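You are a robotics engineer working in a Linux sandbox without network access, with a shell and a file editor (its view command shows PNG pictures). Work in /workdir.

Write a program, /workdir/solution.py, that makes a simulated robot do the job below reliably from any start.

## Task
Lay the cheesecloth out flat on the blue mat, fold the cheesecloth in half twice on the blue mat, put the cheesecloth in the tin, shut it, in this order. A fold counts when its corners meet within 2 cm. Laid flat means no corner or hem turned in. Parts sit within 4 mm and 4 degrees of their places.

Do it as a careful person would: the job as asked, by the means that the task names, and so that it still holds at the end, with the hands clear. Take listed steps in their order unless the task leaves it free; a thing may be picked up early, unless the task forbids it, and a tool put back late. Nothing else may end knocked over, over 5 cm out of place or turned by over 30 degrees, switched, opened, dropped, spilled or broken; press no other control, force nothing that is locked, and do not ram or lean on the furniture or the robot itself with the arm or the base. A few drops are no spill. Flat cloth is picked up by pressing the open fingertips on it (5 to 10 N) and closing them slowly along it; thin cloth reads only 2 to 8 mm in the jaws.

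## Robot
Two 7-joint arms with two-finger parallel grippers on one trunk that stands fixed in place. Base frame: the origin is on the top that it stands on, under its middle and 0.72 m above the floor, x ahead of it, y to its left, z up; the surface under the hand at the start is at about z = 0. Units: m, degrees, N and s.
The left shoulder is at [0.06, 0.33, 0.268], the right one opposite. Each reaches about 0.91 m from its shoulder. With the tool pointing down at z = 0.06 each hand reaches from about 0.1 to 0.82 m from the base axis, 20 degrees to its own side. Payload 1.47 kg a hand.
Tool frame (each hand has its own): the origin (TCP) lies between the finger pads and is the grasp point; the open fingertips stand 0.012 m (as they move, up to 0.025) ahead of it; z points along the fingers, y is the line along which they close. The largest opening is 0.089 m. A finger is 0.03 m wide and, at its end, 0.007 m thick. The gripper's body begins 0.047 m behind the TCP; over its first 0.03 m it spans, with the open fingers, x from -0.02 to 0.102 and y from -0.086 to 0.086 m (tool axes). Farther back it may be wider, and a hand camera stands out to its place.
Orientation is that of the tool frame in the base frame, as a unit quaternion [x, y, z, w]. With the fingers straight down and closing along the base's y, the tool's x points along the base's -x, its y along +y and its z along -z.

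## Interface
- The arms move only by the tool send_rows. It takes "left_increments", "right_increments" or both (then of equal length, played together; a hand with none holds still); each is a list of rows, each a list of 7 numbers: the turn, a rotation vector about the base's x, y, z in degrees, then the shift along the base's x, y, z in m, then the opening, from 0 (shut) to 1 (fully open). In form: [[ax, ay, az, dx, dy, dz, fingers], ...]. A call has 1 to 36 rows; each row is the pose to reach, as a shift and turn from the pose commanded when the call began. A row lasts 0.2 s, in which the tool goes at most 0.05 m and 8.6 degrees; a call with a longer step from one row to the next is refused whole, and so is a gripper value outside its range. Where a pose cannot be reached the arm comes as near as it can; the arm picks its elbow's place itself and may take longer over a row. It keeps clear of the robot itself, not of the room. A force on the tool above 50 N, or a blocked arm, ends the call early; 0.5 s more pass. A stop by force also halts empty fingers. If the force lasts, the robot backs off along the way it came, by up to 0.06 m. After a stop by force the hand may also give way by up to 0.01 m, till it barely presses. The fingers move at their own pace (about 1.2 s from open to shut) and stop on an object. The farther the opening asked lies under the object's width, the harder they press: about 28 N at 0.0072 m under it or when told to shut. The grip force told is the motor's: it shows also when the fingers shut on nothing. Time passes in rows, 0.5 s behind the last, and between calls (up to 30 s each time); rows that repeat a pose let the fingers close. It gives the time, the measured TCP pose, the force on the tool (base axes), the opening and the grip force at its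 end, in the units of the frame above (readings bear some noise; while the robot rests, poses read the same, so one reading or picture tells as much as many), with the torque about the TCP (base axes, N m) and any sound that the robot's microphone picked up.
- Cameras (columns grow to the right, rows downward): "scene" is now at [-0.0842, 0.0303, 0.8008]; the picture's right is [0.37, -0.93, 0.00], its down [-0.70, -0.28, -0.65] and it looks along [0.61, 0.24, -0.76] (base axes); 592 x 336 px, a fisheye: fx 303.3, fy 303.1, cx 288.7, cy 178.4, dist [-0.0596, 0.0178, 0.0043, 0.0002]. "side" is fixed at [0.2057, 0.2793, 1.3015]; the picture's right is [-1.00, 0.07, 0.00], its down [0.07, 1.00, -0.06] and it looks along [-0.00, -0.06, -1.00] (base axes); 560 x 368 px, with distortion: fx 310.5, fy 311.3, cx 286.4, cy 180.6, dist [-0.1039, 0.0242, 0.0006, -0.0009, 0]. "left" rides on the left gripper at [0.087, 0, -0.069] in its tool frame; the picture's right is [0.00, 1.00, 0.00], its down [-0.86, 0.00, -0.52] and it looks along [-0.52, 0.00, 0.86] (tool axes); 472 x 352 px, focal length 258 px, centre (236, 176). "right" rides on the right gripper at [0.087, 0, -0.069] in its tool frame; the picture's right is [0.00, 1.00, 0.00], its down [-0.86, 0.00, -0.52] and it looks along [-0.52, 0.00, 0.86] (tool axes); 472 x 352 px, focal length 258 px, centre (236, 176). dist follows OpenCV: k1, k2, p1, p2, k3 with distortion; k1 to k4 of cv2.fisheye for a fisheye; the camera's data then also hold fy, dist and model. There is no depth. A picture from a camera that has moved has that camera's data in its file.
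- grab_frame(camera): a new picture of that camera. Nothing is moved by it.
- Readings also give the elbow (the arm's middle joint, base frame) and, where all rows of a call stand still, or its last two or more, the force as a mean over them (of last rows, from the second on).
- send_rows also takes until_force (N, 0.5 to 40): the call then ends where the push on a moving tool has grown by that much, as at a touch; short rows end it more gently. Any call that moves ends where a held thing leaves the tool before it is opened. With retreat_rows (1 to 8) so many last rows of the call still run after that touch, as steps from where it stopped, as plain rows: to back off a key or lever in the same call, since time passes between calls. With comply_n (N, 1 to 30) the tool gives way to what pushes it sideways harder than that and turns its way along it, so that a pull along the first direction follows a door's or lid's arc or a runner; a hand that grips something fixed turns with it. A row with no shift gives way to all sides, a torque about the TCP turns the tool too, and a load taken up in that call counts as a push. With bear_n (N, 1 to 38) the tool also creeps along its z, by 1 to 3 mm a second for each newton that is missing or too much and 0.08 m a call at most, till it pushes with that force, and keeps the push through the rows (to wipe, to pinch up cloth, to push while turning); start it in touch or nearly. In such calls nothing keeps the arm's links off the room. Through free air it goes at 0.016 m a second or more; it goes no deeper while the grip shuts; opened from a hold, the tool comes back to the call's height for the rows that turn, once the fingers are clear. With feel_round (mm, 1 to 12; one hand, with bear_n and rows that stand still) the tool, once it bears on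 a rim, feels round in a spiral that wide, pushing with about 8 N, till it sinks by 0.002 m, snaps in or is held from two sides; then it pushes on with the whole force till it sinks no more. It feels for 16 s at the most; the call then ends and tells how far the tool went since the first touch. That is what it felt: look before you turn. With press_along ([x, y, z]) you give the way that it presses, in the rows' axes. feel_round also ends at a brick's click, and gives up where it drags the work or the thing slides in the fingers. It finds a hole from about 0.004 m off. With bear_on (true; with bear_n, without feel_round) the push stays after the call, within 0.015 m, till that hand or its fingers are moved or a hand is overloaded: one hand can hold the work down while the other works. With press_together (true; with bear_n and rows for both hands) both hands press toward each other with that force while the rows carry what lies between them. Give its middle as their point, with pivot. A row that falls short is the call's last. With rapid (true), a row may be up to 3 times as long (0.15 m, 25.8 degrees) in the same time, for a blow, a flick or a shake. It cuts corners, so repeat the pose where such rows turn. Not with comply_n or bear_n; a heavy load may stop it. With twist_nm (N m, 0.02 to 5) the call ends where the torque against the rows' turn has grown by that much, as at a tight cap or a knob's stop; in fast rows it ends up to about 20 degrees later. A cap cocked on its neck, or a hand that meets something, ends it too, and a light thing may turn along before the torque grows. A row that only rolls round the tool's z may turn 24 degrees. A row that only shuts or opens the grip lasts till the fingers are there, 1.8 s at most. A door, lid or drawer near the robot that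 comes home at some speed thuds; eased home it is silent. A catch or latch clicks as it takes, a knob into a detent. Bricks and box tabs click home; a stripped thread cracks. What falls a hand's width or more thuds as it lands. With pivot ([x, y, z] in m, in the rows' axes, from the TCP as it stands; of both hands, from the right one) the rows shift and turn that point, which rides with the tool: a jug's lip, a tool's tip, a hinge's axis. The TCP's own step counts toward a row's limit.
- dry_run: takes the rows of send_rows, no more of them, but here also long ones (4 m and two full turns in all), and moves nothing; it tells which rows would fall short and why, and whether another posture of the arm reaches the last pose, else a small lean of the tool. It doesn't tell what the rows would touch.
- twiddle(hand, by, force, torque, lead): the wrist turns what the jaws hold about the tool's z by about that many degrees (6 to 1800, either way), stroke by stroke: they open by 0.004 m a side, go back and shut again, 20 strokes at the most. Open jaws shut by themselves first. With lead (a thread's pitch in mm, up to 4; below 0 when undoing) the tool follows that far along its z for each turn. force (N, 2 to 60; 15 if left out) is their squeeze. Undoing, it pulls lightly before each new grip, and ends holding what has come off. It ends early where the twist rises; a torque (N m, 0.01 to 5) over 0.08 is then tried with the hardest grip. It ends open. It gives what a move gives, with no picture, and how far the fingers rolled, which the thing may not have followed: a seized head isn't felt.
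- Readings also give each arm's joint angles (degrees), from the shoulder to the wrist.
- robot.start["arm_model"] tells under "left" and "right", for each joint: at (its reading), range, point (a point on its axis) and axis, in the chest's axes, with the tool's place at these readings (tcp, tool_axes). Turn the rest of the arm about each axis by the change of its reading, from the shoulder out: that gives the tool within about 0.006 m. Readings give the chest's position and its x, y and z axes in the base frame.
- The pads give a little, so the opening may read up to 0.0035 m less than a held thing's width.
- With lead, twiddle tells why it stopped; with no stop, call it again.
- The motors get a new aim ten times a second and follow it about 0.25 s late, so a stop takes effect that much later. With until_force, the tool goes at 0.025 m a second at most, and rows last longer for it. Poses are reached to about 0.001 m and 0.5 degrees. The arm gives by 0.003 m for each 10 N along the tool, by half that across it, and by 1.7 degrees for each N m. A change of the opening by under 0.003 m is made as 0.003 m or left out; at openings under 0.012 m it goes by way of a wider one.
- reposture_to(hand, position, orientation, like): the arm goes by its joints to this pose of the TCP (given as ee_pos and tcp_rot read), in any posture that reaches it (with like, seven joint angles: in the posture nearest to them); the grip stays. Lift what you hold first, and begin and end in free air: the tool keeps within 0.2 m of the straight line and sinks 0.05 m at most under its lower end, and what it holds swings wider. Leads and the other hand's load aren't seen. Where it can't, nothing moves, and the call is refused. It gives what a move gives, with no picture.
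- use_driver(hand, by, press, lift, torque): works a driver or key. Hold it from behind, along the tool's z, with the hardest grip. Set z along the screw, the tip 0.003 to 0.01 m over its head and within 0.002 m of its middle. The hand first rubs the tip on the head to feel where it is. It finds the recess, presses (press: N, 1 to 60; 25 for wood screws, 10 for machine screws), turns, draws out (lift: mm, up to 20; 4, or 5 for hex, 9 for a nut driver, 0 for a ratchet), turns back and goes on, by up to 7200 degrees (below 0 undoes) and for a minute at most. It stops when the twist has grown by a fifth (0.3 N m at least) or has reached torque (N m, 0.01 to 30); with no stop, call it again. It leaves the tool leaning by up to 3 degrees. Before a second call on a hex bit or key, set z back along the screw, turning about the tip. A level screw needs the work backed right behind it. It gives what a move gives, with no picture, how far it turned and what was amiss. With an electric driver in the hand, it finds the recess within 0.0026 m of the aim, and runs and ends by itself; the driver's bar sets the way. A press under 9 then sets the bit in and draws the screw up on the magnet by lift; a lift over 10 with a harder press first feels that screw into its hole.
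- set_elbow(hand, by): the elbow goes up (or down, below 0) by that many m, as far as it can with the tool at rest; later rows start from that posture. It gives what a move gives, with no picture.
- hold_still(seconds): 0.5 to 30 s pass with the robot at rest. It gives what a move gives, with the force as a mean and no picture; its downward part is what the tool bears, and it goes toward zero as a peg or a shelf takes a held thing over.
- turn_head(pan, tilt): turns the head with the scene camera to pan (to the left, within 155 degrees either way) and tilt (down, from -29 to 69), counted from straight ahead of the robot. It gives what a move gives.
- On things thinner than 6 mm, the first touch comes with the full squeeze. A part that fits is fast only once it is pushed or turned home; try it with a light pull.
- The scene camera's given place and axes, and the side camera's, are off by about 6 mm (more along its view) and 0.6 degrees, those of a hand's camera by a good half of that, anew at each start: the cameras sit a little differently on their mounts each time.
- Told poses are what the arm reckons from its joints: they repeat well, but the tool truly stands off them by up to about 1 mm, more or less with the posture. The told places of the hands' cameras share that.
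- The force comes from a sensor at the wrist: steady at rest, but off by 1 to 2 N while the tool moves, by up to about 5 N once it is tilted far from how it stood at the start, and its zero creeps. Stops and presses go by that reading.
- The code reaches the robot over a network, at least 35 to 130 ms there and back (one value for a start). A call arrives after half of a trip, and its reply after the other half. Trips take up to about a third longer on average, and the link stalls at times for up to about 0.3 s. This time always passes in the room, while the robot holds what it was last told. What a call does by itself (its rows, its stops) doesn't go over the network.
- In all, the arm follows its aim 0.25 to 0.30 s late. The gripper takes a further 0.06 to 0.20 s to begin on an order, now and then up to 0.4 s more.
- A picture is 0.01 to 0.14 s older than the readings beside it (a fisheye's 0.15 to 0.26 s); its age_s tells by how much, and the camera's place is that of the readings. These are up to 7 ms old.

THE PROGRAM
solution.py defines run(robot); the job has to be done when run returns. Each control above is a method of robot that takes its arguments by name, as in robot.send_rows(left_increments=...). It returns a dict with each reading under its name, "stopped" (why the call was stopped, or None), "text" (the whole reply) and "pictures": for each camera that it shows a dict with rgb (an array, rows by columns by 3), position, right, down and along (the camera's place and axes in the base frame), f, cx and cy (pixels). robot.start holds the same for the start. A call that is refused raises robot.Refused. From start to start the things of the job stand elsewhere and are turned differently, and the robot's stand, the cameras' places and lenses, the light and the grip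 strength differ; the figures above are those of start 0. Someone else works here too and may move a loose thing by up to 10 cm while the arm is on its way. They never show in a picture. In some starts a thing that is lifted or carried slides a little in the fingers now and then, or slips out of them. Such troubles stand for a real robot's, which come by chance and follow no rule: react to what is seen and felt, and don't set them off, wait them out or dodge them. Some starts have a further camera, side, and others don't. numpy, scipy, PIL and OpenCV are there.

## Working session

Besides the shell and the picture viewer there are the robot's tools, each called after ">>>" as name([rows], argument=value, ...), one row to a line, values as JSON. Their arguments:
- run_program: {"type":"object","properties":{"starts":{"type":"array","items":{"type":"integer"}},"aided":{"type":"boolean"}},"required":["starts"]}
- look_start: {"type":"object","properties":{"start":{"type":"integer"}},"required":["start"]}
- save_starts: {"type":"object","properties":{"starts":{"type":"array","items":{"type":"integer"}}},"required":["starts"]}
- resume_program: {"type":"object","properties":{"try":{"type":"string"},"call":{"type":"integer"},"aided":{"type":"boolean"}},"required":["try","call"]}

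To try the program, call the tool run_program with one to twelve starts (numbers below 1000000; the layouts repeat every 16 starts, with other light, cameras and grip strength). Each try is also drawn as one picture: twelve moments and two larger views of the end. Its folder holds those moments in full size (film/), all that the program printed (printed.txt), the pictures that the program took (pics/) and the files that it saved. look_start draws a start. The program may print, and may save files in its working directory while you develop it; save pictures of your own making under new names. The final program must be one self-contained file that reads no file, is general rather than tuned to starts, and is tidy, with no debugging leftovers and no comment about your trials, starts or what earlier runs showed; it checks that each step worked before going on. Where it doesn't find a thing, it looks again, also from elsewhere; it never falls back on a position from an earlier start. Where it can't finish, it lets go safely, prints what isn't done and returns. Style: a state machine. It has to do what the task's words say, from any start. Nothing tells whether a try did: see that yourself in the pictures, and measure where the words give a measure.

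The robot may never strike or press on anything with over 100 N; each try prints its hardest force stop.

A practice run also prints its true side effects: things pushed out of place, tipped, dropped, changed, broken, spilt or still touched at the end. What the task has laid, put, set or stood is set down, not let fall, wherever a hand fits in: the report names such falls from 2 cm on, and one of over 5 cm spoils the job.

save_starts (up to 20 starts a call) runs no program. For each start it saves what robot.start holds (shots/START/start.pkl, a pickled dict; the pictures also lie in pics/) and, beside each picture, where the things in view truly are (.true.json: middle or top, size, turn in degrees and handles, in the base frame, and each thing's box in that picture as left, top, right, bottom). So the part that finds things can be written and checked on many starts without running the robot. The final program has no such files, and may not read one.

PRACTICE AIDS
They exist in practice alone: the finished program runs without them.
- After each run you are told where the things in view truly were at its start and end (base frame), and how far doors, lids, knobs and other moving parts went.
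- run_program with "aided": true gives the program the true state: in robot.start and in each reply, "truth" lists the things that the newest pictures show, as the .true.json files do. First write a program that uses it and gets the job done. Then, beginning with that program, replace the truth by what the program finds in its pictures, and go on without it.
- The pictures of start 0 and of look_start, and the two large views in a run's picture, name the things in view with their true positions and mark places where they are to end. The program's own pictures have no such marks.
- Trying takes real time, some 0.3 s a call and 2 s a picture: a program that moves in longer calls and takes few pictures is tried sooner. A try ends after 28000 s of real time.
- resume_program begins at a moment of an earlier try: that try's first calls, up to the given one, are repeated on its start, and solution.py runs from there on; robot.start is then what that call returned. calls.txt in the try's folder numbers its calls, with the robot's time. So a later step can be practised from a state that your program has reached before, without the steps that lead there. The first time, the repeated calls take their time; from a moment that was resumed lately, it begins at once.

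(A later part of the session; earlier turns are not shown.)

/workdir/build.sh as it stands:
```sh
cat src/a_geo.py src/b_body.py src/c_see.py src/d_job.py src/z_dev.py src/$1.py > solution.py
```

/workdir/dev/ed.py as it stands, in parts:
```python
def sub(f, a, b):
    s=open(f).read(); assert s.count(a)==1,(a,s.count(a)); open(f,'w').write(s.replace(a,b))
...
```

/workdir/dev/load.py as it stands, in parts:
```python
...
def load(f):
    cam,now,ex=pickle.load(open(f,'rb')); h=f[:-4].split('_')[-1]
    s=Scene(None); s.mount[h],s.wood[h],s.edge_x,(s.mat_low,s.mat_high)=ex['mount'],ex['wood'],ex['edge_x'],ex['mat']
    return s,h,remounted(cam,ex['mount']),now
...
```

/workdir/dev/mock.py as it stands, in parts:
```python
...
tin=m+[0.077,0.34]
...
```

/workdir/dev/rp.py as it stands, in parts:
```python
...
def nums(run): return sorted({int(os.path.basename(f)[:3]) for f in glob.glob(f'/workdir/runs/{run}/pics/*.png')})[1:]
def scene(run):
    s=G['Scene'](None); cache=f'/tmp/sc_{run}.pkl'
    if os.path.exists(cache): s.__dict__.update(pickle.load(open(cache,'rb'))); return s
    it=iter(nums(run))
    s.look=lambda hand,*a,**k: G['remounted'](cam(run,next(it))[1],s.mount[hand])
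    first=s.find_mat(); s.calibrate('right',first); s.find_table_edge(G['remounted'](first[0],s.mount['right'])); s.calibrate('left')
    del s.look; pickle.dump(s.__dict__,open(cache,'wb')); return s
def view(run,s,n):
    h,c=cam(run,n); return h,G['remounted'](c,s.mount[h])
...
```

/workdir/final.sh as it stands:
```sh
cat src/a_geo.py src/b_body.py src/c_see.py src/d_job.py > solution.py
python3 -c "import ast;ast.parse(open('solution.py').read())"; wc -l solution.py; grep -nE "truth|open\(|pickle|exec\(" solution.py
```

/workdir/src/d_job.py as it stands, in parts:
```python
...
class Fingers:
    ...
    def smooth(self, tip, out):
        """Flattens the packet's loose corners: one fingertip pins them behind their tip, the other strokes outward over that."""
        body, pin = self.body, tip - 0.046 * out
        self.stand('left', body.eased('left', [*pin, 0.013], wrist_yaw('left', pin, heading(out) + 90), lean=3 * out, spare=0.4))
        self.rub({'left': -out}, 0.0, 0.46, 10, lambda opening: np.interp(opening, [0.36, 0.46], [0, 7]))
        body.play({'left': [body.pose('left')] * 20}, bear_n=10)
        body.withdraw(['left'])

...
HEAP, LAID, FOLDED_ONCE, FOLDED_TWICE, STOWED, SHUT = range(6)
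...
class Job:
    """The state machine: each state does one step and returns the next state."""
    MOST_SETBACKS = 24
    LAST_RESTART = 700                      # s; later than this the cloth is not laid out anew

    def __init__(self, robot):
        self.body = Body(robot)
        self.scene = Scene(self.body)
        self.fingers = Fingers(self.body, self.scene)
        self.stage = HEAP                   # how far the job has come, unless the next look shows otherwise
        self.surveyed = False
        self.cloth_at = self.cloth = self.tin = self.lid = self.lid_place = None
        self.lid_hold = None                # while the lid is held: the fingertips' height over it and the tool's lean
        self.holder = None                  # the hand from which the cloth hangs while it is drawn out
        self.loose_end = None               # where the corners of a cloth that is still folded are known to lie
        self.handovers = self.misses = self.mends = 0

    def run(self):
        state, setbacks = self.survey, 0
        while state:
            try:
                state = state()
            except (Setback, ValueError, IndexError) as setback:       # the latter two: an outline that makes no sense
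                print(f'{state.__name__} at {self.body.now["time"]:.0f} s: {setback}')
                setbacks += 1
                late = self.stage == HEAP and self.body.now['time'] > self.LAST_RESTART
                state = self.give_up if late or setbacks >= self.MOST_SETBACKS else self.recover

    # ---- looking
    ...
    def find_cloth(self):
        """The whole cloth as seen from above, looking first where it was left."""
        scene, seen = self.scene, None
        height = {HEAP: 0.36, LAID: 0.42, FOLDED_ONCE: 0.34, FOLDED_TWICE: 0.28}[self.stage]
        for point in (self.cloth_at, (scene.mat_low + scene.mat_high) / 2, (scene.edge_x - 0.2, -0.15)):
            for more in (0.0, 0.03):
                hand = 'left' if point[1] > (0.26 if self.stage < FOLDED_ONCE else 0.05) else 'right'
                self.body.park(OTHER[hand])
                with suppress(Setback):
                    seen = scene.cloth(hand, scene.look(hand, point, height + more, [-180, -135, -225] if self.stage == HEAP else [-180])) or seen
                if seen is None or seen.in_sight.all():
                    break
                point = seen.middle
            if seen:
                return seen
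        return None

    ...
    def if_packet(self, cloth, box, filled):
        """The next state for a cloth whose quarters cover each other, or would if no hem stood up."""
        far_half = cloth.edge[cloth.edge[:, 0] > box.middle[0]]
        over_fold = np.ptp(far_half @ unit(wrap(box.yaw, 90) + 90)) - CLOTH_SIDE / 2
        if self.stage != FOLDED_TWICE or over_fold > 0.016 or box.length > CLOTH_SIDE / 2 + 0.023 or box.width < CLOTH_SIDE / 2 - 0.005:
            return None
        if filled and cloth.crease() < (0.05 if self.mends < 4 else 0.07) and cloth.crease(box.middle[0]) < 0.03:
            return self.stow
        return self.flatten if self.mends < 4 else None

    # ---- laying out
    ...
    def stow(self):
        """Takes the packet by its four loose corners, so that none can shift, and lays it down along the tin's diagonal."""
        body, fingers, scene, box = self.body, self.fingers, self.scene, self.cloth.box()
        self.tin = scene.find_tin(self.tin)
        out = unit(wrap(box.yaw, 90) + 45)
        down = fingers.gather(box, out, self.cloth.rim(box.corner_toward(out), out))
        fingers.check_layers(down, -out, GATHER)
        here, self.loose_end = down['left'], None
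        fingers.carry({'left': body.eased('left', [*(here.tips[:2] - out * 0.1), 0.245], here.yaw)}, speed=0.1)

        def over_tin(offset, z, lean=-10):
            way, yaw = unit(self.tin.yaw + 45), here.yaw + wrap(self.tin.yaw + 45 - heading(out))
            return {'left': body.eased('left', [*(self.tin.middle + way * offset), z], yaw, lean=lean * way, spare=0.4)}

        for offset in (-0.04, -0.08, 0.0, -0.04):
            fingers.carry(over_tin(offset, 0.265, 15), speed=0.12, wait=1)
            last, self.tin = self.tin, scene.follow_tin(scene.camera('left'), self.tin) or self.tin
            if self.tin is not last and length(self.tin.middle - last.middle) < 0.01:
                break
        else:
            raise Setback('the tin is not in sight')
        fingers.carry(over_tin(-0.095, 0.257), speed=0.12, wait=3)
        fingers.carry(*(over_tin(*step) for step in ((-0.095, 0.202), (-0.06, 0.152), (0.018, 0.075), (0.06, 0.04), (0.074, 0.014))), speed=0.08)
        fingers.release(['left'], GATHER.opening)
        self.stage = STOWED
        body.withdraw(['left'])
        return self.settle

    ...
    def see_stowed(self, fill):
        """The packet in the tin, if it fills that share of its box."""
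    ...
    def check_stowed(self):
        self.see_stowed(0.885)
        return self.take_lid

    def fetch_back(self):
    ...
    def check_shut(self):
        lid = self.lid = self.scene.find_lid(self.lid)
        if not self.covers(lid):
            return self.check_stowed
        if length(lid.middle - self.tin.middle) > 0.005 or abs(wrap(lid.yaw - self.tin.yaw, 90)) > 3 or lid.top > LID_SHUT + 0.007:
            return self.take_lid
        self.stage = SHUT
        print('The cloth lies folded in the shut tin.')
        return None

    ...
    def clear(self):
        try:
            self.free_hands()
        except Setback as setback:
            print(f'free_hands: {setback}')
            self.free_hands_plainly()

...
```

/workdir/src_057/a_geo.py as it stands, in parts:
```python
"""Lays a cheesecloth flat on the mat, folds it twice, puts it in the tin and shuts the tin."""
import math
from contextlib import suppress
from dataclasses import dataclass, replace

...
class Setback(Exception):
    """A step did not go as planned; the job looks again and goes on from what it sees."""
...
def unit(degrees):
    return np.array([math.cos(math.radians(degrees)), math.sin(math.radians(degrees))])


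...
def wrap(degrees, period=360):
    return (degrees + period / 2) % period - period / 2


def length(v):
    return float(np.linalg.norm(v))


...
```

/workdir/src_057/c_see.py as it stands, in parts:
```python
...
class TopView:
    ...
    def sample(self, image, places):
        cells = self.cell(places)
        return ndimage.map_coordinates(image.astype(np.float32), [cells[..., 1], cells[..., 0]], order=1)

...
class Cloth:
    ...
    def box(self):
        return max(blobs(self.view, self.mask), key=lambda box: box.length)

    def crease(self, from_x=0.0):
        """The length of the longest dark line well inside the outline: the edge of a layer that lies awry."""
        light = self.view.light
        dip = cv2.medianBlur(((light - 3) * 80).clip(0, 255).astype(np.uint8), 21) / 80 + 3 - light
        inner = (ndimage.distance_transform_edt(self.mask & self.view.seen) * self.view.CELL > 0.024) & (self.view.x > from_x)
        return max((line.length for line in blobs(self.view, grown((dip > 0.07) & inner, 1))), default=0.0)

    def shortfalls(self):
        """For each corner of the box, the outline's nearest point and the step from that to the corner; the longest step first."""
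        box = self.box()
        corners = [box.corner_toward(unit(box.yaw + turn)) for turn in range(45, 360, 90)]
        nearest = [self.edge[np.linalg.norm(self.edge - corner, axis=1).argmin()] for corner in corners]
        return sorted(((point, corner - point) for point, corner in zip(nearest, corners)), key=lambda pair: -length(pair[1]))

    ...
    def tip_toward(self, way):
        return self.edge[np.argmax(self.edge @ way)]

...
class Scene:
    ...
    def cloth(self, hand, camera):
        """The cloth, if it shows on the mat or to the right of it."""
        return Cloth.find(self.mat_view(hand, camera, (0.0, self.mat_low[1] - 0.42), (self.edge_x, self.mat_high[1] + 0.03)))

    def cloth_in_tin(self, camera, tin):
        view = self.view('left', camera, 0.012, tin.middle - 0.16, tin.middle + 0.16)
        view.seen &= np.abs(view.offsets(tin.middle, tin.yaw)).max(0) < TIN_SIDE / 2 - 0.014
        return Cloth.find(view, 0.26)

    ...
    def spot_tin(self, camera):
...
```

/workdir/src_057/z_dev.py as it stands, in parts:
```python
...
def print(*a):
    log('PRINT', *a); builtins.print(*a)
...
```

View /workdir/pics/m1.png

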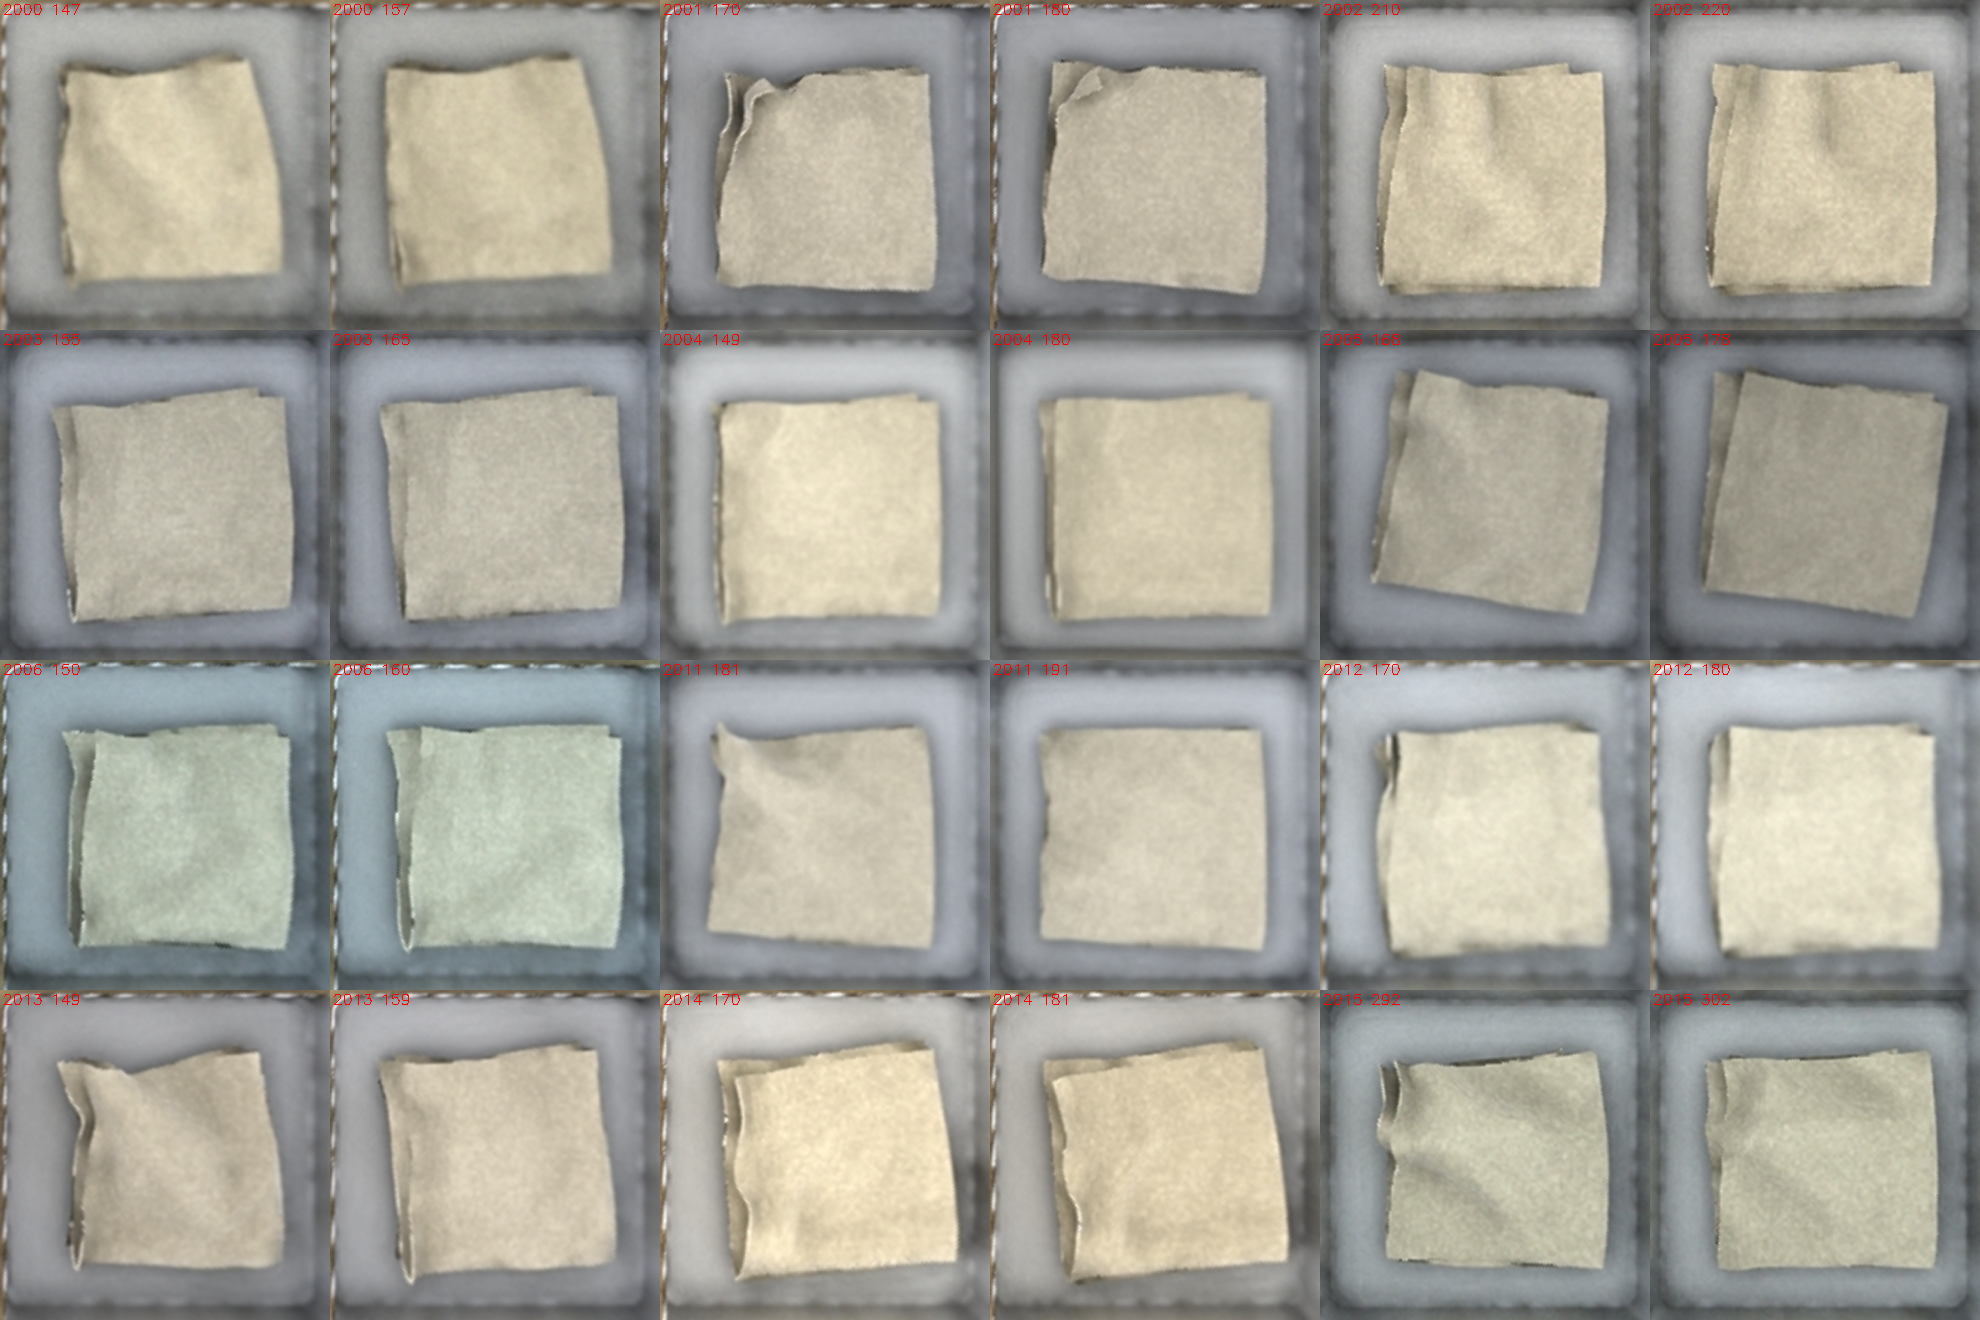

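```bash
cd /workdir && grep -n -A16 "def spread\|def settle" src_054/d_job.py src_053/d_job.py | cut -d- -f3- | cut -c1-170 | head -90; cd dev; cat > t46.py <<'E'
from rp import *
import re,cv2,t43
T={2000:[[472,598,5],[470,606,5],[468,611,9],[465,610,16]],2001:[[363,652,5],[372,651,7],[371,658,17],[355,627,24]],2002:[[411,655,5],[409,657,7],[418,657,13],[419,640,10]],2003:[[410,655,5],[410,662,8],[411,666,10],[413,651,12]],2004:[[465,657,5],[464,660,5],[464,667,12],[464,653,18]],2005:[[489,636,5],[483,642,7],[483,657,8],[483,636,16]],2006:[[460,579,5],[462,605,5],[464,612,9],[468,589,13]],2011:[[455,613,7],[455,616,5],[468,611,9],[462,617,8]],2012:[[357,657,5],[355,661,6],[362,655,21],[366,646,13]],2013:[[401,565,5],[418,554,5],[414,566,9],[414,552,13]],2014:[[455,558,5],[457,560,7],[463,560,9],[451,556,20]],2015:[[420,648,6],[414,663,14],[415,652,17],[408,653,5]],
1010:[[413,653,5],[422,650,5],[421,663,7],[418,651,10]],1011:[[430,612,5],[426,626,5],[429,646,7],[426,633,9]],1012:[[474,649,5],[471,656,5],[470,668,10],[470,656,18]],1014:[[455,612,5],[469,605,5],[467,613,9],[466,598,9]],1015:[[398,657,5],[406,654,5],[409,666,10],[412,653,10]],1016:[[408,661,5],[410,659,6],[412,671,8],[396,659,18]],1017:[[469,606,5],[469,607,7],[473,613,9],[475,593,12]],1018:[[467,610,5],[470,614,6],[476,612,8],[474,595,14]],1019:[[474,608,6],[474,605,5],[471,592,5],[459,587,8]]}
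N={2000:157,2001:180,2002:220,2003:165,2004:159,2005:178,2006:160,2011:191,2012:180,2013:159,2014:181,2015:302,1010:160,1011:160,1012:160,1014:159,1015:162,1016:160,1017:177,1018:156,1019:269}
data=[]
for k,o in T.items():
    run=f'{"057" if k>1999 else "056"}_start{k}'; s=scene(run); n=min(nums(run),key=lambda m:abs(m-N[k])); c=view(run,s,n)[1]
    data.append(('tin',k,np.array(o,float),s.__dict__.copy(),c,s.spot_tin(c)[1].__dict__))
for d in sorted(glob.glob('/workdir/runs/05[1235]_*')):
    if not os.path.exists(d+'/log.txt'): continue
    seen=set(); stage=None
    for l in open(d+'/log.txt').read().split('\n'):
        m=re.match(r'[\d.]+ == (\w+) \(stage (\d)',l)
        if m: stage=int(m.group(2))
        m=re.match(r'[\d.]+ pic (\d+) (check_stowed|assess) own (\[\[.*\]\])',l)
        if m and (m.group(2)!='assess' or stage==3):
            o=np.array(eval(m.group(3)))*1e3; k=tuple(o.round().ravel()[:4])
            if k in seen: continue
            s,h,c=t43.scene(glob.glob(f'{d}/p{int(m.group(1)):03d}_*')[0])
            if m.group(2)=='assess':
                seen.add(k); data.append(('mat',int(d[-3:]),o,s.__dict__.copy(),c,None)); continue
            t=s.spot_tin(c)[1]
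            if t is None or s.cloth_in_tin(c,t) is None: continue
            seen.add(k); data.append(('tin',int(d[-3:]),o,s.__dict__.copy(),c,t.__dict__))
pickle.dump(data,open('/tmp/stag.pkl','wb')); print(len(data))
E
timeout 120 python3 t46.py; cat > t47.py <<'E'
from rp import *
import cv2
from scipy import ndimage
def stagger(cl):
    yaw=wrap(cl.box().yaw,90); tip=cl.tip_toward(U(yaw+45)); res=[]
    for hem,inward in ((U(yaw+180),U(yaw-90)),(U(yaw-90),U(yaw+180))):
        best=(0,0)
        along=np.arange(0.008,0.04,0.001); depth=np.arange(0.0,0.036,0.001)
        for slope in np.linspace(-0.4,0.4,9):
            P=tip+hem*along[:,None,None]+inward*(depth[None,:,None]+slope*(along[:,None,None]-0.012))
            l=cl.view.sample(cl.view.light,P); inside=cl.view.sample(ndimage.distance_transform_edt(cl.mask),P)>4 if slope==-0.4 or 1 else None
            g=np.where(inside[:,:-3],l[:,3:]-l[:,:-3],0); g=np.percentile(g,35,axis=0)
            for i in range(1,len(g)-1):
                if g[i]>=g[i-1] and g[i]>=g[i+1] and g[i]>best[0]: best=(g[i],depth[i]+0.0015)
        res.append(best)
    return res
rows=[];ims=[]
for kind,k,o,sd,c,t in pickle.load(open('/tmp/stag.pkl','rb')):
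    s=G['Scene'](None); s.__dict__.update(sd)
    cl=s.cloth_in_tin(c,G['Box'](**t)) if t else s.cloth('left',c)
    if cl is None or not 0.018<cl.area<0.028: continue
    D=o[:,None]-o; sp=np.linalg.norm(D[...,:2],axis=2).max(); r=stagger(cl)
    rows.append((kind,sp,f'{kind} {k} 2D {sp:3.0f} | true top dy {o[:,1].max()-o[3,1]:3.0f} dx {o[:,0].max()-o[3,0]:3.0f} | seen dy {r[0][1]*1e3:3.0f} ({r[0][0]:.3f}) dx {r[1][1]*1e3:3.0f} ({r[1][0]:.3f}) area {cl.area/.297**2:.3f}'))
for r in sorted(rows): print(r[2])
E
timeout 200 python3 t47.py
```

```text
src_054/d_job.py:607:    def settle(self):
        """Strokes out the pleat that the grip has left in the packet's corner."""
        for treat in (self.fingers.stroke, self.fingers.press):
            cloth, diagonal = self.see_stowed(), unit(self.tin.yaw + 45)
            treat(cloth.tip_toward(diagonal), diagonal)
        return self.check_stowed

    def check_stowed(self):
        self.see_stowed()
        return self.take_lid

    def fetch_back(self):
        """Brings a cloth that lies badly in or on the tin back to the table."""
        body, fingers, scene = self.body, self.fingers, self.scene
        self.stage = HEAP
        body.park('right')
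        tin = self.tin = scene.find_tin(self.tin)

src_053/d_job.py:596:    def settle(self):
        """Strokes out the pleat that the grip has left in the packet's corner."""
        for _ in range(2):
            cloth, diagonal = self.see_stowed(), unit(self.tin.yaw + 45)
            self.fingers.smooth(cloth.tip_toward(diagonal), diagonal)
        return self.check_stowed

    def check_stowed(self):
        self.see_stowed()
        return self.take_lid

    def fetch_back(self):
        """Brings a cloth that lies badly in or on the tin back to the table."""
        body, fingers, scene = self.body, self.fingers, self.scene
        self.stage = HEAP
        body.park('right')
        tin = self.tin = scene.find_tin(self.tin)
91
mat 330 2D   5 | true top dy   4 dx   2 | seen dy   2 (0.151) dx   2 (0.020) area 0.264
mat 276 2D   8 | true top dy   8 dx   2 | seen dy   7 (0.333) dx   4 (0.077) area 0.262
mat 270 2D   9 | true top dy   5 dx   0 | seen dy  14 (0.051) dx  14 (0.012) area 0.265
mat 273 2D   9 | true top dy   9 dx   4 | seen dy   7 (0.245) dx   2 (0.272) area 0.266
mat 334 2D  11 | true top dy   8 dx  10 | seen dy   7 (0.271) dx   6 (0.137) area 0.272
mat 327 2D  11 | true top dy  11 dx   1 | seen dy  14 (0.392) dx  19 (0.024) area 0.264
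mat 261 2D  12 | true top dy  12 dx   3 | seen dy  12 (0.191) dx  14 (0.018) area 0.272
mat 268 2D  12 | true top dy  10 dx   3 | seen dy  10 (0.167) dx  16 (0.016) area 0.284
mat 263 2D  13 | true top dy  11 dx   6 | seen dy  14 (0.417) dx   2 (0.246) area 0.276
mat 290 2D  13 | true top dy  13 dx   1 | seen dy   6 (0.311) dx  16 (0.019) area 0.266
mat 259 2D  13 | true top dy  13 dx   0 | seen dy  12 (0.288) dx  12 (0.016) area 0.278
mat 320 2D  13 | true top dy   9 dx   0 | seen dy  10 (0.253) dx  12 (0.015) area 0.273
mat 257 2D  14 | true top dy  12 dx   5 | seen dy  10 (0.284) dx   2 (0.264) area 0.273
mat 279 2D  14 | true top dy  14 dx   7 | seen dy   8 (0.293) dx   8 (0.197) area 0.272
mat 281 2D  14 | true top dy  14 dx   5 | seen dy  12 (0.319) dx   4 (0.169) area 0.271
mat 301 2D  14 | true top dy  14 dx   6 | seen dy  14 (0.349) dx   4 (0.085) area 0.283
mat 324 2D  15 | true top dy  14 dx  11 | seen dy  14 (0.214) dx   2 (0.129) area 0.288
mat 292 2D  15 | true top dy  15 dx   6 | seen dy  14 (0.252) dx  20 (0.012) area 0.289
mat 260 2D  16 | true top dy   9 dx  12 | seen dy   8 (0.170) dx  10 (0.123) area 0.271
mat 332 2D  16 | true top dy  16 dx   7 | seen dy  16 (0.383) dx   2 (0.064) area 0.278
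mat 266 2D  16 | true top dy   2 dx   5 | seen dy  14 (0.039) dx   4 (0.209) area 0.275
mat 272 2D  16 | true top dy   0 dx  16 | seen dy  10 (0.037) dx  16 (0.111) area 0.275
mat 271 2D  16 | true top dy  15 dx  10 | seen dy  12 (0.332) dx   8 (0.150) area 0.274
mat 274 2D  17 | true top dy  15 dx   1 | seen dy  12 (0.364) dx  32 (0.012) area 0.273
mat 333 2D  17 | true top dy  13 dx  12 | seen dy  14 (0.129) dx   8 (0.137) area 0.262
mat 256 2D  17 | true top dy  16 dx   0 | seen dy  14 (0.258) dx  10 (0.020) area 0.277
mat 297 2D  17 | true top dy  11 dx   0 | seen dy  19 (0.361) dx  10 (0.021) area 0.279
mat 322 2D  17 | true top dy  17 dx   4 | seen dy  16 (0.263) dx   2 (0.173) area 0.278
mat 264 2D  18 | true top dy  16 dx  10 | seen dy   4 (0.163) dx   4 (0.060) area 0.259
mat 302 2D  19 | true top dy  18 dx  10 | seen dy  18 (0.227) dx   2 (0.140) area 0.284
mat 327 2D  19 | true top dy  18 dx   0 | seen dy  18 (0.282) dx  10 (0.017) area 0.274
mat 294 2D  20 | true top dy  18 dx   9 | seen dy  16 (0.259) dx  10 (0.170) area 0.282
mat 321 2D  21 | true top dy  20 dx  18 | seen dy  16 (0.181) dx   8 (0.089) area 0.283
mat 284 2D  25 | true top dy  22 dx   7 | seen dy  22 (0.310) dx   6 (0.033) area 0.273
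mat 278 2D  25 | true top dy  23 dx   2 | seen dy  20 (0.354) dx  20 (0.017) area 0.272
mat 328 2D  25 | true top dy  21 dx  13 | seen dy  20 (0.192) dx  16 (0.005) area 0.272
mat 331 2D  27 | true top dy   3 dx  15 | seen dy  24 (0.314) dx  32 (0.010) area 0.276
mat 297 2D  29 | true top dy  27 dx   0 | seen dy  26 (0.132) dx  18 (0.011) area 0.284
mat 291 2D  33 | true top dy  30 dx  14 | seen dy  28 (0.064) dx  32 (0.029) area 0.286
mat 263 2D  33 | true top dy  31 dx  12 | seen dy  31 (0.136) dx   0 (0.000) area 0.255
mat 258 2D  36 | true top dy  36 dx   3 | seen dy  24 (0.027) dx  32 (0.030) area 0.276
mat 288 2D  49 | true top dy  49 dx   0 | seen dy  19 (0.022) dx   4 (0.042) area 0.276
tin 273 2D   7 | true top dy   7 dx   0 | seen dy   8 (0.016) dx  10 (0.020) area 0.234
tin 259 2D  11 | true top dy   8 dx   0 | seen dy  32 (0.023) dx   6 (0.066) area 0.222
tin 268 2D  12 | true top dy  11 dx   0 | seen dy  10 (0.057) dx  12 (0.030) area 0.257
tin 320 2D  12 | true top dy  11 dx   0 | seen dy  10 (0.242) dx  32 (0.016) area 0.247
tin 2014 2D  13 | true top dy   4 dx  12 | seen dy   2 (0.326) dx  10 (0.132) area 0.249
tin 1010 2D  13 | true top dy  12 dx   4 | seen dy  12 (0.057) dx  16 (0.023) area 0.232
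tin 2000 2D  14 | true top dy   1 dx   7 | seen dy  16 (0.038) dx   2 (0.263) area 0.232
tin 2011 2D  14 | true top dy   0 dx   6 | seen dy   6 (0.041) dx  14 (0.018) area 0.243
tin 2004 2D  14 | true top dy  14 dx   1 | seen dy   8 (0.087) dx  14 (0.011) area 0.248
tin 1015 2D  15 | true top dy  13 dx   0 | seen dy  24 (0.049) dx  32 (0.021) area 0.248
tin 301 2D  15 | true top dy  15 dx   5 | seen dy  14 (0.203) dx  16 (0.015) area 0.256
tin 2003 2D  15 | true top dy  15 dx   0 | seen dy  16 (0.032) dx  16 (0.020) area 0.254
tin 330 2D  16 | true top dy  16 dx   8 | seen dy  10 (0.317) dx   5 (0.029) area 0.242
tin 2015 2D  16 | true top dy  10 dx  12 | seen dy  12 (0.125) dx  32 (0.018) area 0.239
tin 258 2D  17 | true top dy  15 dx   0 | seen dy  10 (0.223) dx  16 (0.053) area 0.253
tin 272 2D  17 | true top dy   2 dx  12 | seen dy  30 (0.015) dx   2 (0.170) area 0.253
tin 270 2D  17 | true top dy  17 dx   0 | seen dy  32 (0.021) dx  10 (0.043) area 0.241
tin 256 2D  17 | true top dy  11 dx   0 | seen dy   8 (0.133) dx  32 (0.036) area 0.250
tin 278 2D  17 | true top dy  17 dx   0 | seen dy  12 (0.331) dx   5 (0.046) area 0.251
tin 1014 2D  18 | true top dy  15 dx   3 | seen dy  32 (0.031) dx  19 (0.023) area 0.222
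tin 292 2D  18 | true top dy  18 dx   0 | seen dy  14 (0.043) dx  14 (0.023) area 0.261
tin 2012 2D  19 | true top dy  15 dx   0 | seen dy  10 (0.135) dx   8 (0.009) area 0.253
tin 274 2D  19 | true top dy  12 dx   7 | seen dy  10 (0.276) dx  14 (0.016) area 0.257
tin 271 2D  19 | true top dy  19 dx   0 | seen dy  16 (0.200) dx  32 (0.024) area 0.230
tin 264 2D  19 | true top dy  15 dx   0 | seen dy  12 (0.064) dx  32 (0.020) area 0.255
tin 290 2D  19 | true top dy  10 dx   1 | seen dy   7 (0.093) dx  31 (0.025) area 0.247
tin 334 2D  19 | true top dy  17 dx   1 | seen dy  14 (0.235) dx   2 (0.091) area 0.238
tin 1012 2D  19 | true top dy  12 dx   4 | seen dy   7 (0.167) dx  12 (0.017) area 0.244
tin 1018 2D  19 | true top dy  19 dx   2 | seen dy  16 (0.230) dx  32 (0.013) area 0.248
tin 322 2D  20 | true top dy  18 dx   8 | seen dy  30 (0.060) dx  16 (0.027) area 0.244
tin 2002 2D  20 | true top dy  17 dx   0 | seen dy  14 (0.055) dx  19 (0.017) area 0.252
tin 1016 2D  20 | true top dy  12 dx  16 | seen dy   7 (0.309) dx  12 (0.261) area 0.246
tin 1017 2D  20 | true top dy  20 dx   0 | seen dy  14 (0.052) dx  12 (0.024) area 0.245
tin 2013 2D  20 | true top dy  14 dx   4 | seen dy  16 (0.048) dx   2 (0.069) area 0.234
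tin 2005 2D  22 | true top dy  21 dx   6 | seen dy  16 (0.180) dx  14 (0.026) area 0.250
tin 327 2D  22 | true top dy  10 dx   0 | seen dy   6 (0.149) dx  28 (0.019) area 0.253
tin 332 2D  23 | true top dy  17 dx   0 | seen dy  10 (0.067) dx   8 (0.027) area 0.239
tin 276 2D  25 | true top dy  13 dx   0 | seen dy  32 (0.015) dx   2 (0.033) area 0.225
tin 284 2D  25 | true top dy  22 dx   0 | seen dy  19 (0.283) dx  10 (0.020) area 0.251
tin 1019 2D  26 | true top dy  21 dx  15 | seen dy  28 (0.041) dx  31 (0.046) area 0.215
tin 266 2D  26 | true top dy   0 dx   0 | seen dy  19 (0.034) dx  30 (0.020) area 0.243
tin 321 2D  28 | true top dy  28 dx   2 | seen dy  26 (0.124) dx  32 (0.029) area 0.248
tin 294 2D  28 | true top dy  16 dx   2 | seen dy  14 (0.148) dx  32 (0.012) area 0.248
tin 302 2D  29 | true top dy  27 dx   0 | seen dy  24 (0.057) dx  12 (0.019) area 0.265
tin 2006 2D  33 | true top dy  23 dx   0 | seen dy  20 (0.058) dx   8 (0.017) area 0.245
tin 1011 2D  34 | true top dy  13 dx   4 | seen dy  12 (0.090) dx  14 (0.019) area 0.246
tin 2001 2D  35 | true top dy  31 dx  17 | seen dy  14 (0.054) dx  28 (0.064) area 0.238
tin 279 2D  42 | true top dy  35 dx   0 | seen dy  32 (0.113) dx   5 (0.046) area 0.205
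tin 281 2D  45 | true top dy  24 dx   0 | seen dy  12 (0.231) dx   5 (0.033) area 0.237
```

```bash
cd /workdir/dev && python3 - <<'E'
from ed import *
sub(C,'''    def shortfalls(self):''','''    def stagger(self):
        """How far the top layer's corner lies inside the packet's far left corner: each of its hems shows as a step up in brightness."""
        yaw, view, insets = wrap(self.box().yaw, 90), self.view, []
        tip, inside = self.tip_toward(unit(yaw + 45)), ndimage.distance_transform_edt(self.mask) > 4
        along, depth = np.arange(0.008, 0.04, view.CELL)[:, None, None], np.arange(0, 0.036, view.CELL)[:, None]
        for hem, inward in ((unit(yaw + 180), unit(yaw - 90)), (unit(yaw - 90), unit(yaw + 180))):
            lines = np.array([tip + hem * along + inward * (depth + slope * (along - 0.012)) for slope in np.linspace(-0.4, 0.4, 9)])
            light = view.sample(view.light, lines)
            steps = np.percentile((light[..., 3:] - light[..., :-3]) * (view.sample(inside, lines)[..., :-3] > 0.5), 35, axis=1).max(0)
            insets.append((steps.argmax() + 1.5) * view.CELL * (steps.max() > 0.054))
        return length(np.array(insets))

    def shortfalls(self):''')
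sub(D,'''    MOST_SETBACKS = 24
    LAST_RESTART = 700                      # s; later than this the cloth is not laid out anew
''','''    MOST_SETBACKS = 40
    LAST_REFOLD = 330                       # s; later than this, corners that miss each other by a little are only told
    LONGEST, LONGEST_REAL = 690, 2950       # s by the robot's clock and by the computer's; then it gives up
''')
sub(D,'''        self.handovers = self.misses = self.mends = 0

    def run(self):
        state, setbacks = self.survey, 0
        while state:
''','''        self.corners_meet = False
        self.handovers = self.misses = self.mends = 0

    def run(self):
        state, setbacks, began = self.survey, 0, time.monotonic()
        while state:
            if setbacks >= self.MOST_SETBACKS or self.body.now['time'] > self.LONGEST or time.monotonic() - began > self.LONGEST_REAL:
                state = self.give_up
''')
sub(D,'''                setbacks += 1
                late = self.stage == HEAP and self.body.now['time'] > self.LAST_RESTART
                state = self.give_up if late or setbacks >= self.MOST_SETBACKS else self.recover
''','''                state, setbacks = self.recover, setbacks + 1
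''')
sub(D,'''        if filled and cloth.crease() < (0.05 if self.mends < 4 else 0.07) and cloth.crease(box.middle[0]) < 0.03:
            return self.stow
        return self.flatten if self.mends < 4 else None
''','''        if filled and cloth.crease() < (0.05 if self.mends < 4 else 0.07) and cloth.crease(box.middle[0]) < 0.03 and self.neat(cloth):
            return self.stow
        return self.flatten if self.mends < 4 else None

    def neat(self, packet):
        """Whether the packet's corners meet, or else it is too late to fold it anew."""
        self.corners_meet = packet.stagger() < 0.019
        return self.corners_meet or self.body.now['time'] > self.LAST_REFOLD
''')
sub(D,'''        self.see_stowed(0.885)
        return self.take_lid
''','''        if not self.neat(self.see_stowed(0.885)):
            self.stage = HEAP
            raise Setback('the corners have come apart in the tin')
        return self.take_lid
''')
sub(D,'''        print('The cloth lies folded in the shut tin.')
''','''        print('The cloth lies folded in the shut tin.' if self.corners_meet else 'Not done: make the corners meet within 2 cm')
''')
sub(D,'''        with suppress(Setback):
            self.clear()
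        return None''','''        with suppress(Setback, ValueError, IndexError):
            self.clear()
        return None''')
sub(A,'import math\n','import math\nimport time\n')
E
cd .. && head -22 src/a_geo.py && sh final.sh && cd dev && python3 - <<'E'
from rp import *
import time
rows=[];t0=time.process_time()
for kind,k,o,sd,c,t in pickle.load(open('/tmp/stag.pkl','rb')):
    s=G['Scene'](None); s.__dict__.update(sd)
    cl=s.cloth_in_tin(c,G['Box'](**t)) if t else s.cloth('left',c)
    if cl is None or not 0.018<cl.area<0.028: continue
    D=o[:,None]-o; rows.append((kind,round(np.linalg.norm(D[...,:2],axis=2).max()),round(cl.stagger()*1e3,1)))
for kind in ('mat','tin'): print(kind,' '.join(f'{a}:{b}{"*" if b>=19 else ""}' for k,a,b in sorted(rows) if k==kind))
for run,ns in (('057_start2000',()),('057_start2001',(137,147)),('057_start2002',(189,)),('057_start2005',(129,146)),('057_start2006',(130,)),('057_start2012',(148,)),('057_start2015',(272,)),('057_start2011',(142,159)),('056_start1011',(129,)),('056_start1013',(145,246)),('056_start1008',(127,)),('056_start1019',(241,))):
    s=scene(run); print(run,[round(s.cloth('left',view(run,s,n)[1]).stagger()*1e3,1) for n in ns])
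E
```

```text
"""Lays a cheesecloth flat on the mat, folds it twice, puts it in the tin and shuts the tin."""
import math
import time
from contextlib import suppress
from dataclasses import dataclass, replace

import cv2
import numpy as np
from scipy import ndimage, optimize
from scipy.spatial.transform import Rotation

HANDS = ('left', 'right')
OTHER = {'left': 'right', 'right': 'left'}
SHOULDER = {'left': np.array([0.06, 0.33]), 'right': np.array([0.06, -0.33])}
JAW = 0.0887                                # widest opening
TIPS = 0.025                                # from the TCP to the shut fingertips
EYE = np.array([0.087, 0.0, -0.069])        # the hand camera in the tool frame
MOUNT_PLAY = np.array([0.003, 0.003, 0.004, 0.006, 0.006, 0.006])     # how far off its mount may be, m and rad
HAND_BALLS = np.array([[0, -0.035, -0.06, 0.033], [0, 0.035, -0.06, 0.033], [0, 0, -0.11, 0.045], [0.075, 0, -0.08, 0.033],
                       [0.045, 0, -0.12, 0.025], [0, 0, -0.17, 0.043], [0, 0, -0.24, 0.048]])      # x, y, z, radius
UP = np.array([0.0, 0.0, 1.0])
FINGERS_DOWN = Rotation.from_quat([0, 1, 0, 0])
1691 solution.py
```

```bash
cd /workdir/dev && cat ../final.sh; python3 - <<'E'
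from rp import *
rows=[]
for kind,k,o,sd,c,t in pickle.load(open('/tmp/stag.pkl','rb')):
    s=G['Scene'](None); s.__dict__.update(sd)
    cl=s.cloth_in_tin(c,G['Box'](**t)) if t else s.cloth('left',c)
    if cl is None or not 0.018<cl.area<0.028: continue
    D=o[:,None]-o; rows.append((kind,round(np.linalg.norm(D[...,:2],axis=2).max()),round(cl.stagger()*1e3,1)))
for kind in ('mat','tin'): print(kind,' '.join(f'{a}:{b}{"*" if b>=19 else ""}' for k,a,b in sorted(rows) if k==kind))
for run,ns in (('057_start2001',(137,147)),('057_start2002',(189,)),('057_start2005',(129,146)),('057_start2006',(130,)),('057_start2012',(148,)),('057_start2015',(272,)),('057_start2011',(142,159)),('056_start1011',(129,)),('056_start1013',(145,246)),('056_start1008',(127,)),('056_start1019',(241,))):
    s=scene(run); print(run,[round(s.cloth('left',view(run,s,n)[1]).stagger()*1e3,1) for n in ns])
E
cd ..; sh build.sh x26; timeout 60 python3 dev/mock.py 3 | tail -3; sh final.sh
```

```text
cat src/a_geo.py src/b_body.py src/c_see.py src/d_job.py > solution.py
python3 -c "import ast;ast.parse(open('solution.py').read())"; wc -l solution.py; grep -nE "truth|open\(|pickle|exec\(" solution.py
mat 5:1.5 8:6.5 9:0.0 9:7.0 11:8.5 11:13.5 12:10.5 12:11.5 13:5.5 13:9.5 13:11.5 13:13.7 14:9.8 14:11.3 14:12.0 14:14.6 15:14.6 15:14.7 16:3.5 16:12.9 16:15.1 16:15.5 16:15.6 17:12.6 17:14.5 17:15.4 17:16.7 17:18.5 18:3.8 19:17.5 19:17.7 20:19.0* 21:17.2 25:19.5* 25:19.5* 25:21.5* 27:23.5* 29:25.5* 33:27.5* 33:30.5* 36:0.0 49:1.5
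tin 7:0.0 11:5.5 12:9.5 12:9.5 13:9.8 13:11.5 14:0.0 14:1.5 14:8.5 15:0.0 15:0.0 15:13.5 16:10.5 16:11.5 17:0.0 17:1.5 17:8.5 17:10.5 17:11.5 18:0.0 18:0.0 19:6.5 19:6.5 19:10.5 19:10.5 19:12.5 19:13.7 19:15.5 19:16.5 20:0.0 20:1.5 20:14.1 20:14.5 20:29.5* 22:5.5 22:16.5 23:10.5 25:0.0 25:18.5 26:0.0 26:0.0 28:13.5 28:25.5* 29:23.5* 33:20.5* 34:11.5 35:31.5* 42:31.5* 45:12.5
057_start2001 [17.1, 6.5]
057_start2002 [18.5]
057_start2005 [12.5, 15.5]
057_start2006 [14.6]
057_start2012 [14.6]
057_start2015 [10.6]
057_start2011 [2.5, 0.0]
056_start1011 [17.8]
056_start1013 [16.1, 25.5]
056_start1008 [19.5]
056_start1019 [1.5]
The cloth lies folded in the shut tin.
['check_shut'] 11
1691 solution.py
```

```bash
cd /workdir && grep -A8 "def smooth" src_053/d_job.py | cut -c1-150; cd dev; python3 - <<'E'
from ed import *
sub(D,'''        if not self.neat(self.see_stowed(0.885)):
            self.stage = HEAP
            raise Setback('the corners have come apart in the tin')
        return self.take_lid
''','''        """Where the corners have come apart, it strokes them out once; if that does not help, the cloth is folded anew."""
        cloth, diagonal = self.see_stowed(0.885), unit(self.tin.yaw + 45)
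        if self.neat(cloth):
            return self.take_lid
        if self.mends:
            self.stage = HEAP
            raise Setback('the corners have come apart in the tin')
        self.mends += 1
        self.fingers.smooth(cloth.tip_toward(diagonal), diagonal)
        return self.check_stowed
''')
sub(D,'''        self.stage = STOWED
''','''        self.stage, self.mends = STOWED, 0
''')
E
cd ..; sh build.sh x26; timeout 60 python3 dev/mock.py 6 | tail -3; sh final.sh; python3 -m pyflakes solution.py; grep -n "time\b" solution.py | head -20; cp -r src src_058; cp solution.py solution_058.py
```

```text
    def smooth(self, tip, out):
        """Flattens the packet's loose corners: one fingertip pins them behind their tip, the other strokes outward over that."""
        body = self.body
        pin = tip - 0.046 * out
        pose = body.eased('left', [*pin, 0.013], wrist_yaw('left', pin, heading(out) + 90), lean=3 * out, spare=0.4)
        body.hover({'left': pose}, 0.0)
        body.set_grips({'left': 0.0})
        body.move({'left': pose}, speed=0.06)
        self.rub({'left': -out}, 0.0, 0.46, 10, lambda opening: np.interp(opening, [0.36, 0.46], [0, 7]))
The cloth lies folded in the shut tin.
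['check_shut'] 11
1697 solution.py
3:import time
1120:        state, setbacks, began = self.survey, 0, time.monotonic()
1122:            if setbacks >= self.MOST_SETBACKS or self.body.now['time'] > self.LONGEST or time.monotonic() - began > self.LONGEST_REAL:
1127:                print(f'{state.__name__} at {self.body.now["time"]:.0f} s: {setback}')
1239:        return self.corners_meet or self.body.now['time'] > self.LAST_REFOLD
python3.13: No module named pyflakes
```

```bash
cd /workdir && sed -i 's/LONGEST, LONGEST_REAL = 690, 2950 /LONGEST, LONGEST_REAL = 720, 3200 /' src/d_job.py && sh final.sh; cp solution.py solution_058.py; grep -n "LONGEST.*=" solution.py | head -1
```

```text
1697 solution.py
1104:    LONGEST, LONGEST_REAL = 720, 3200       # s by the robot's clock and by the computer's; then it gives up
```

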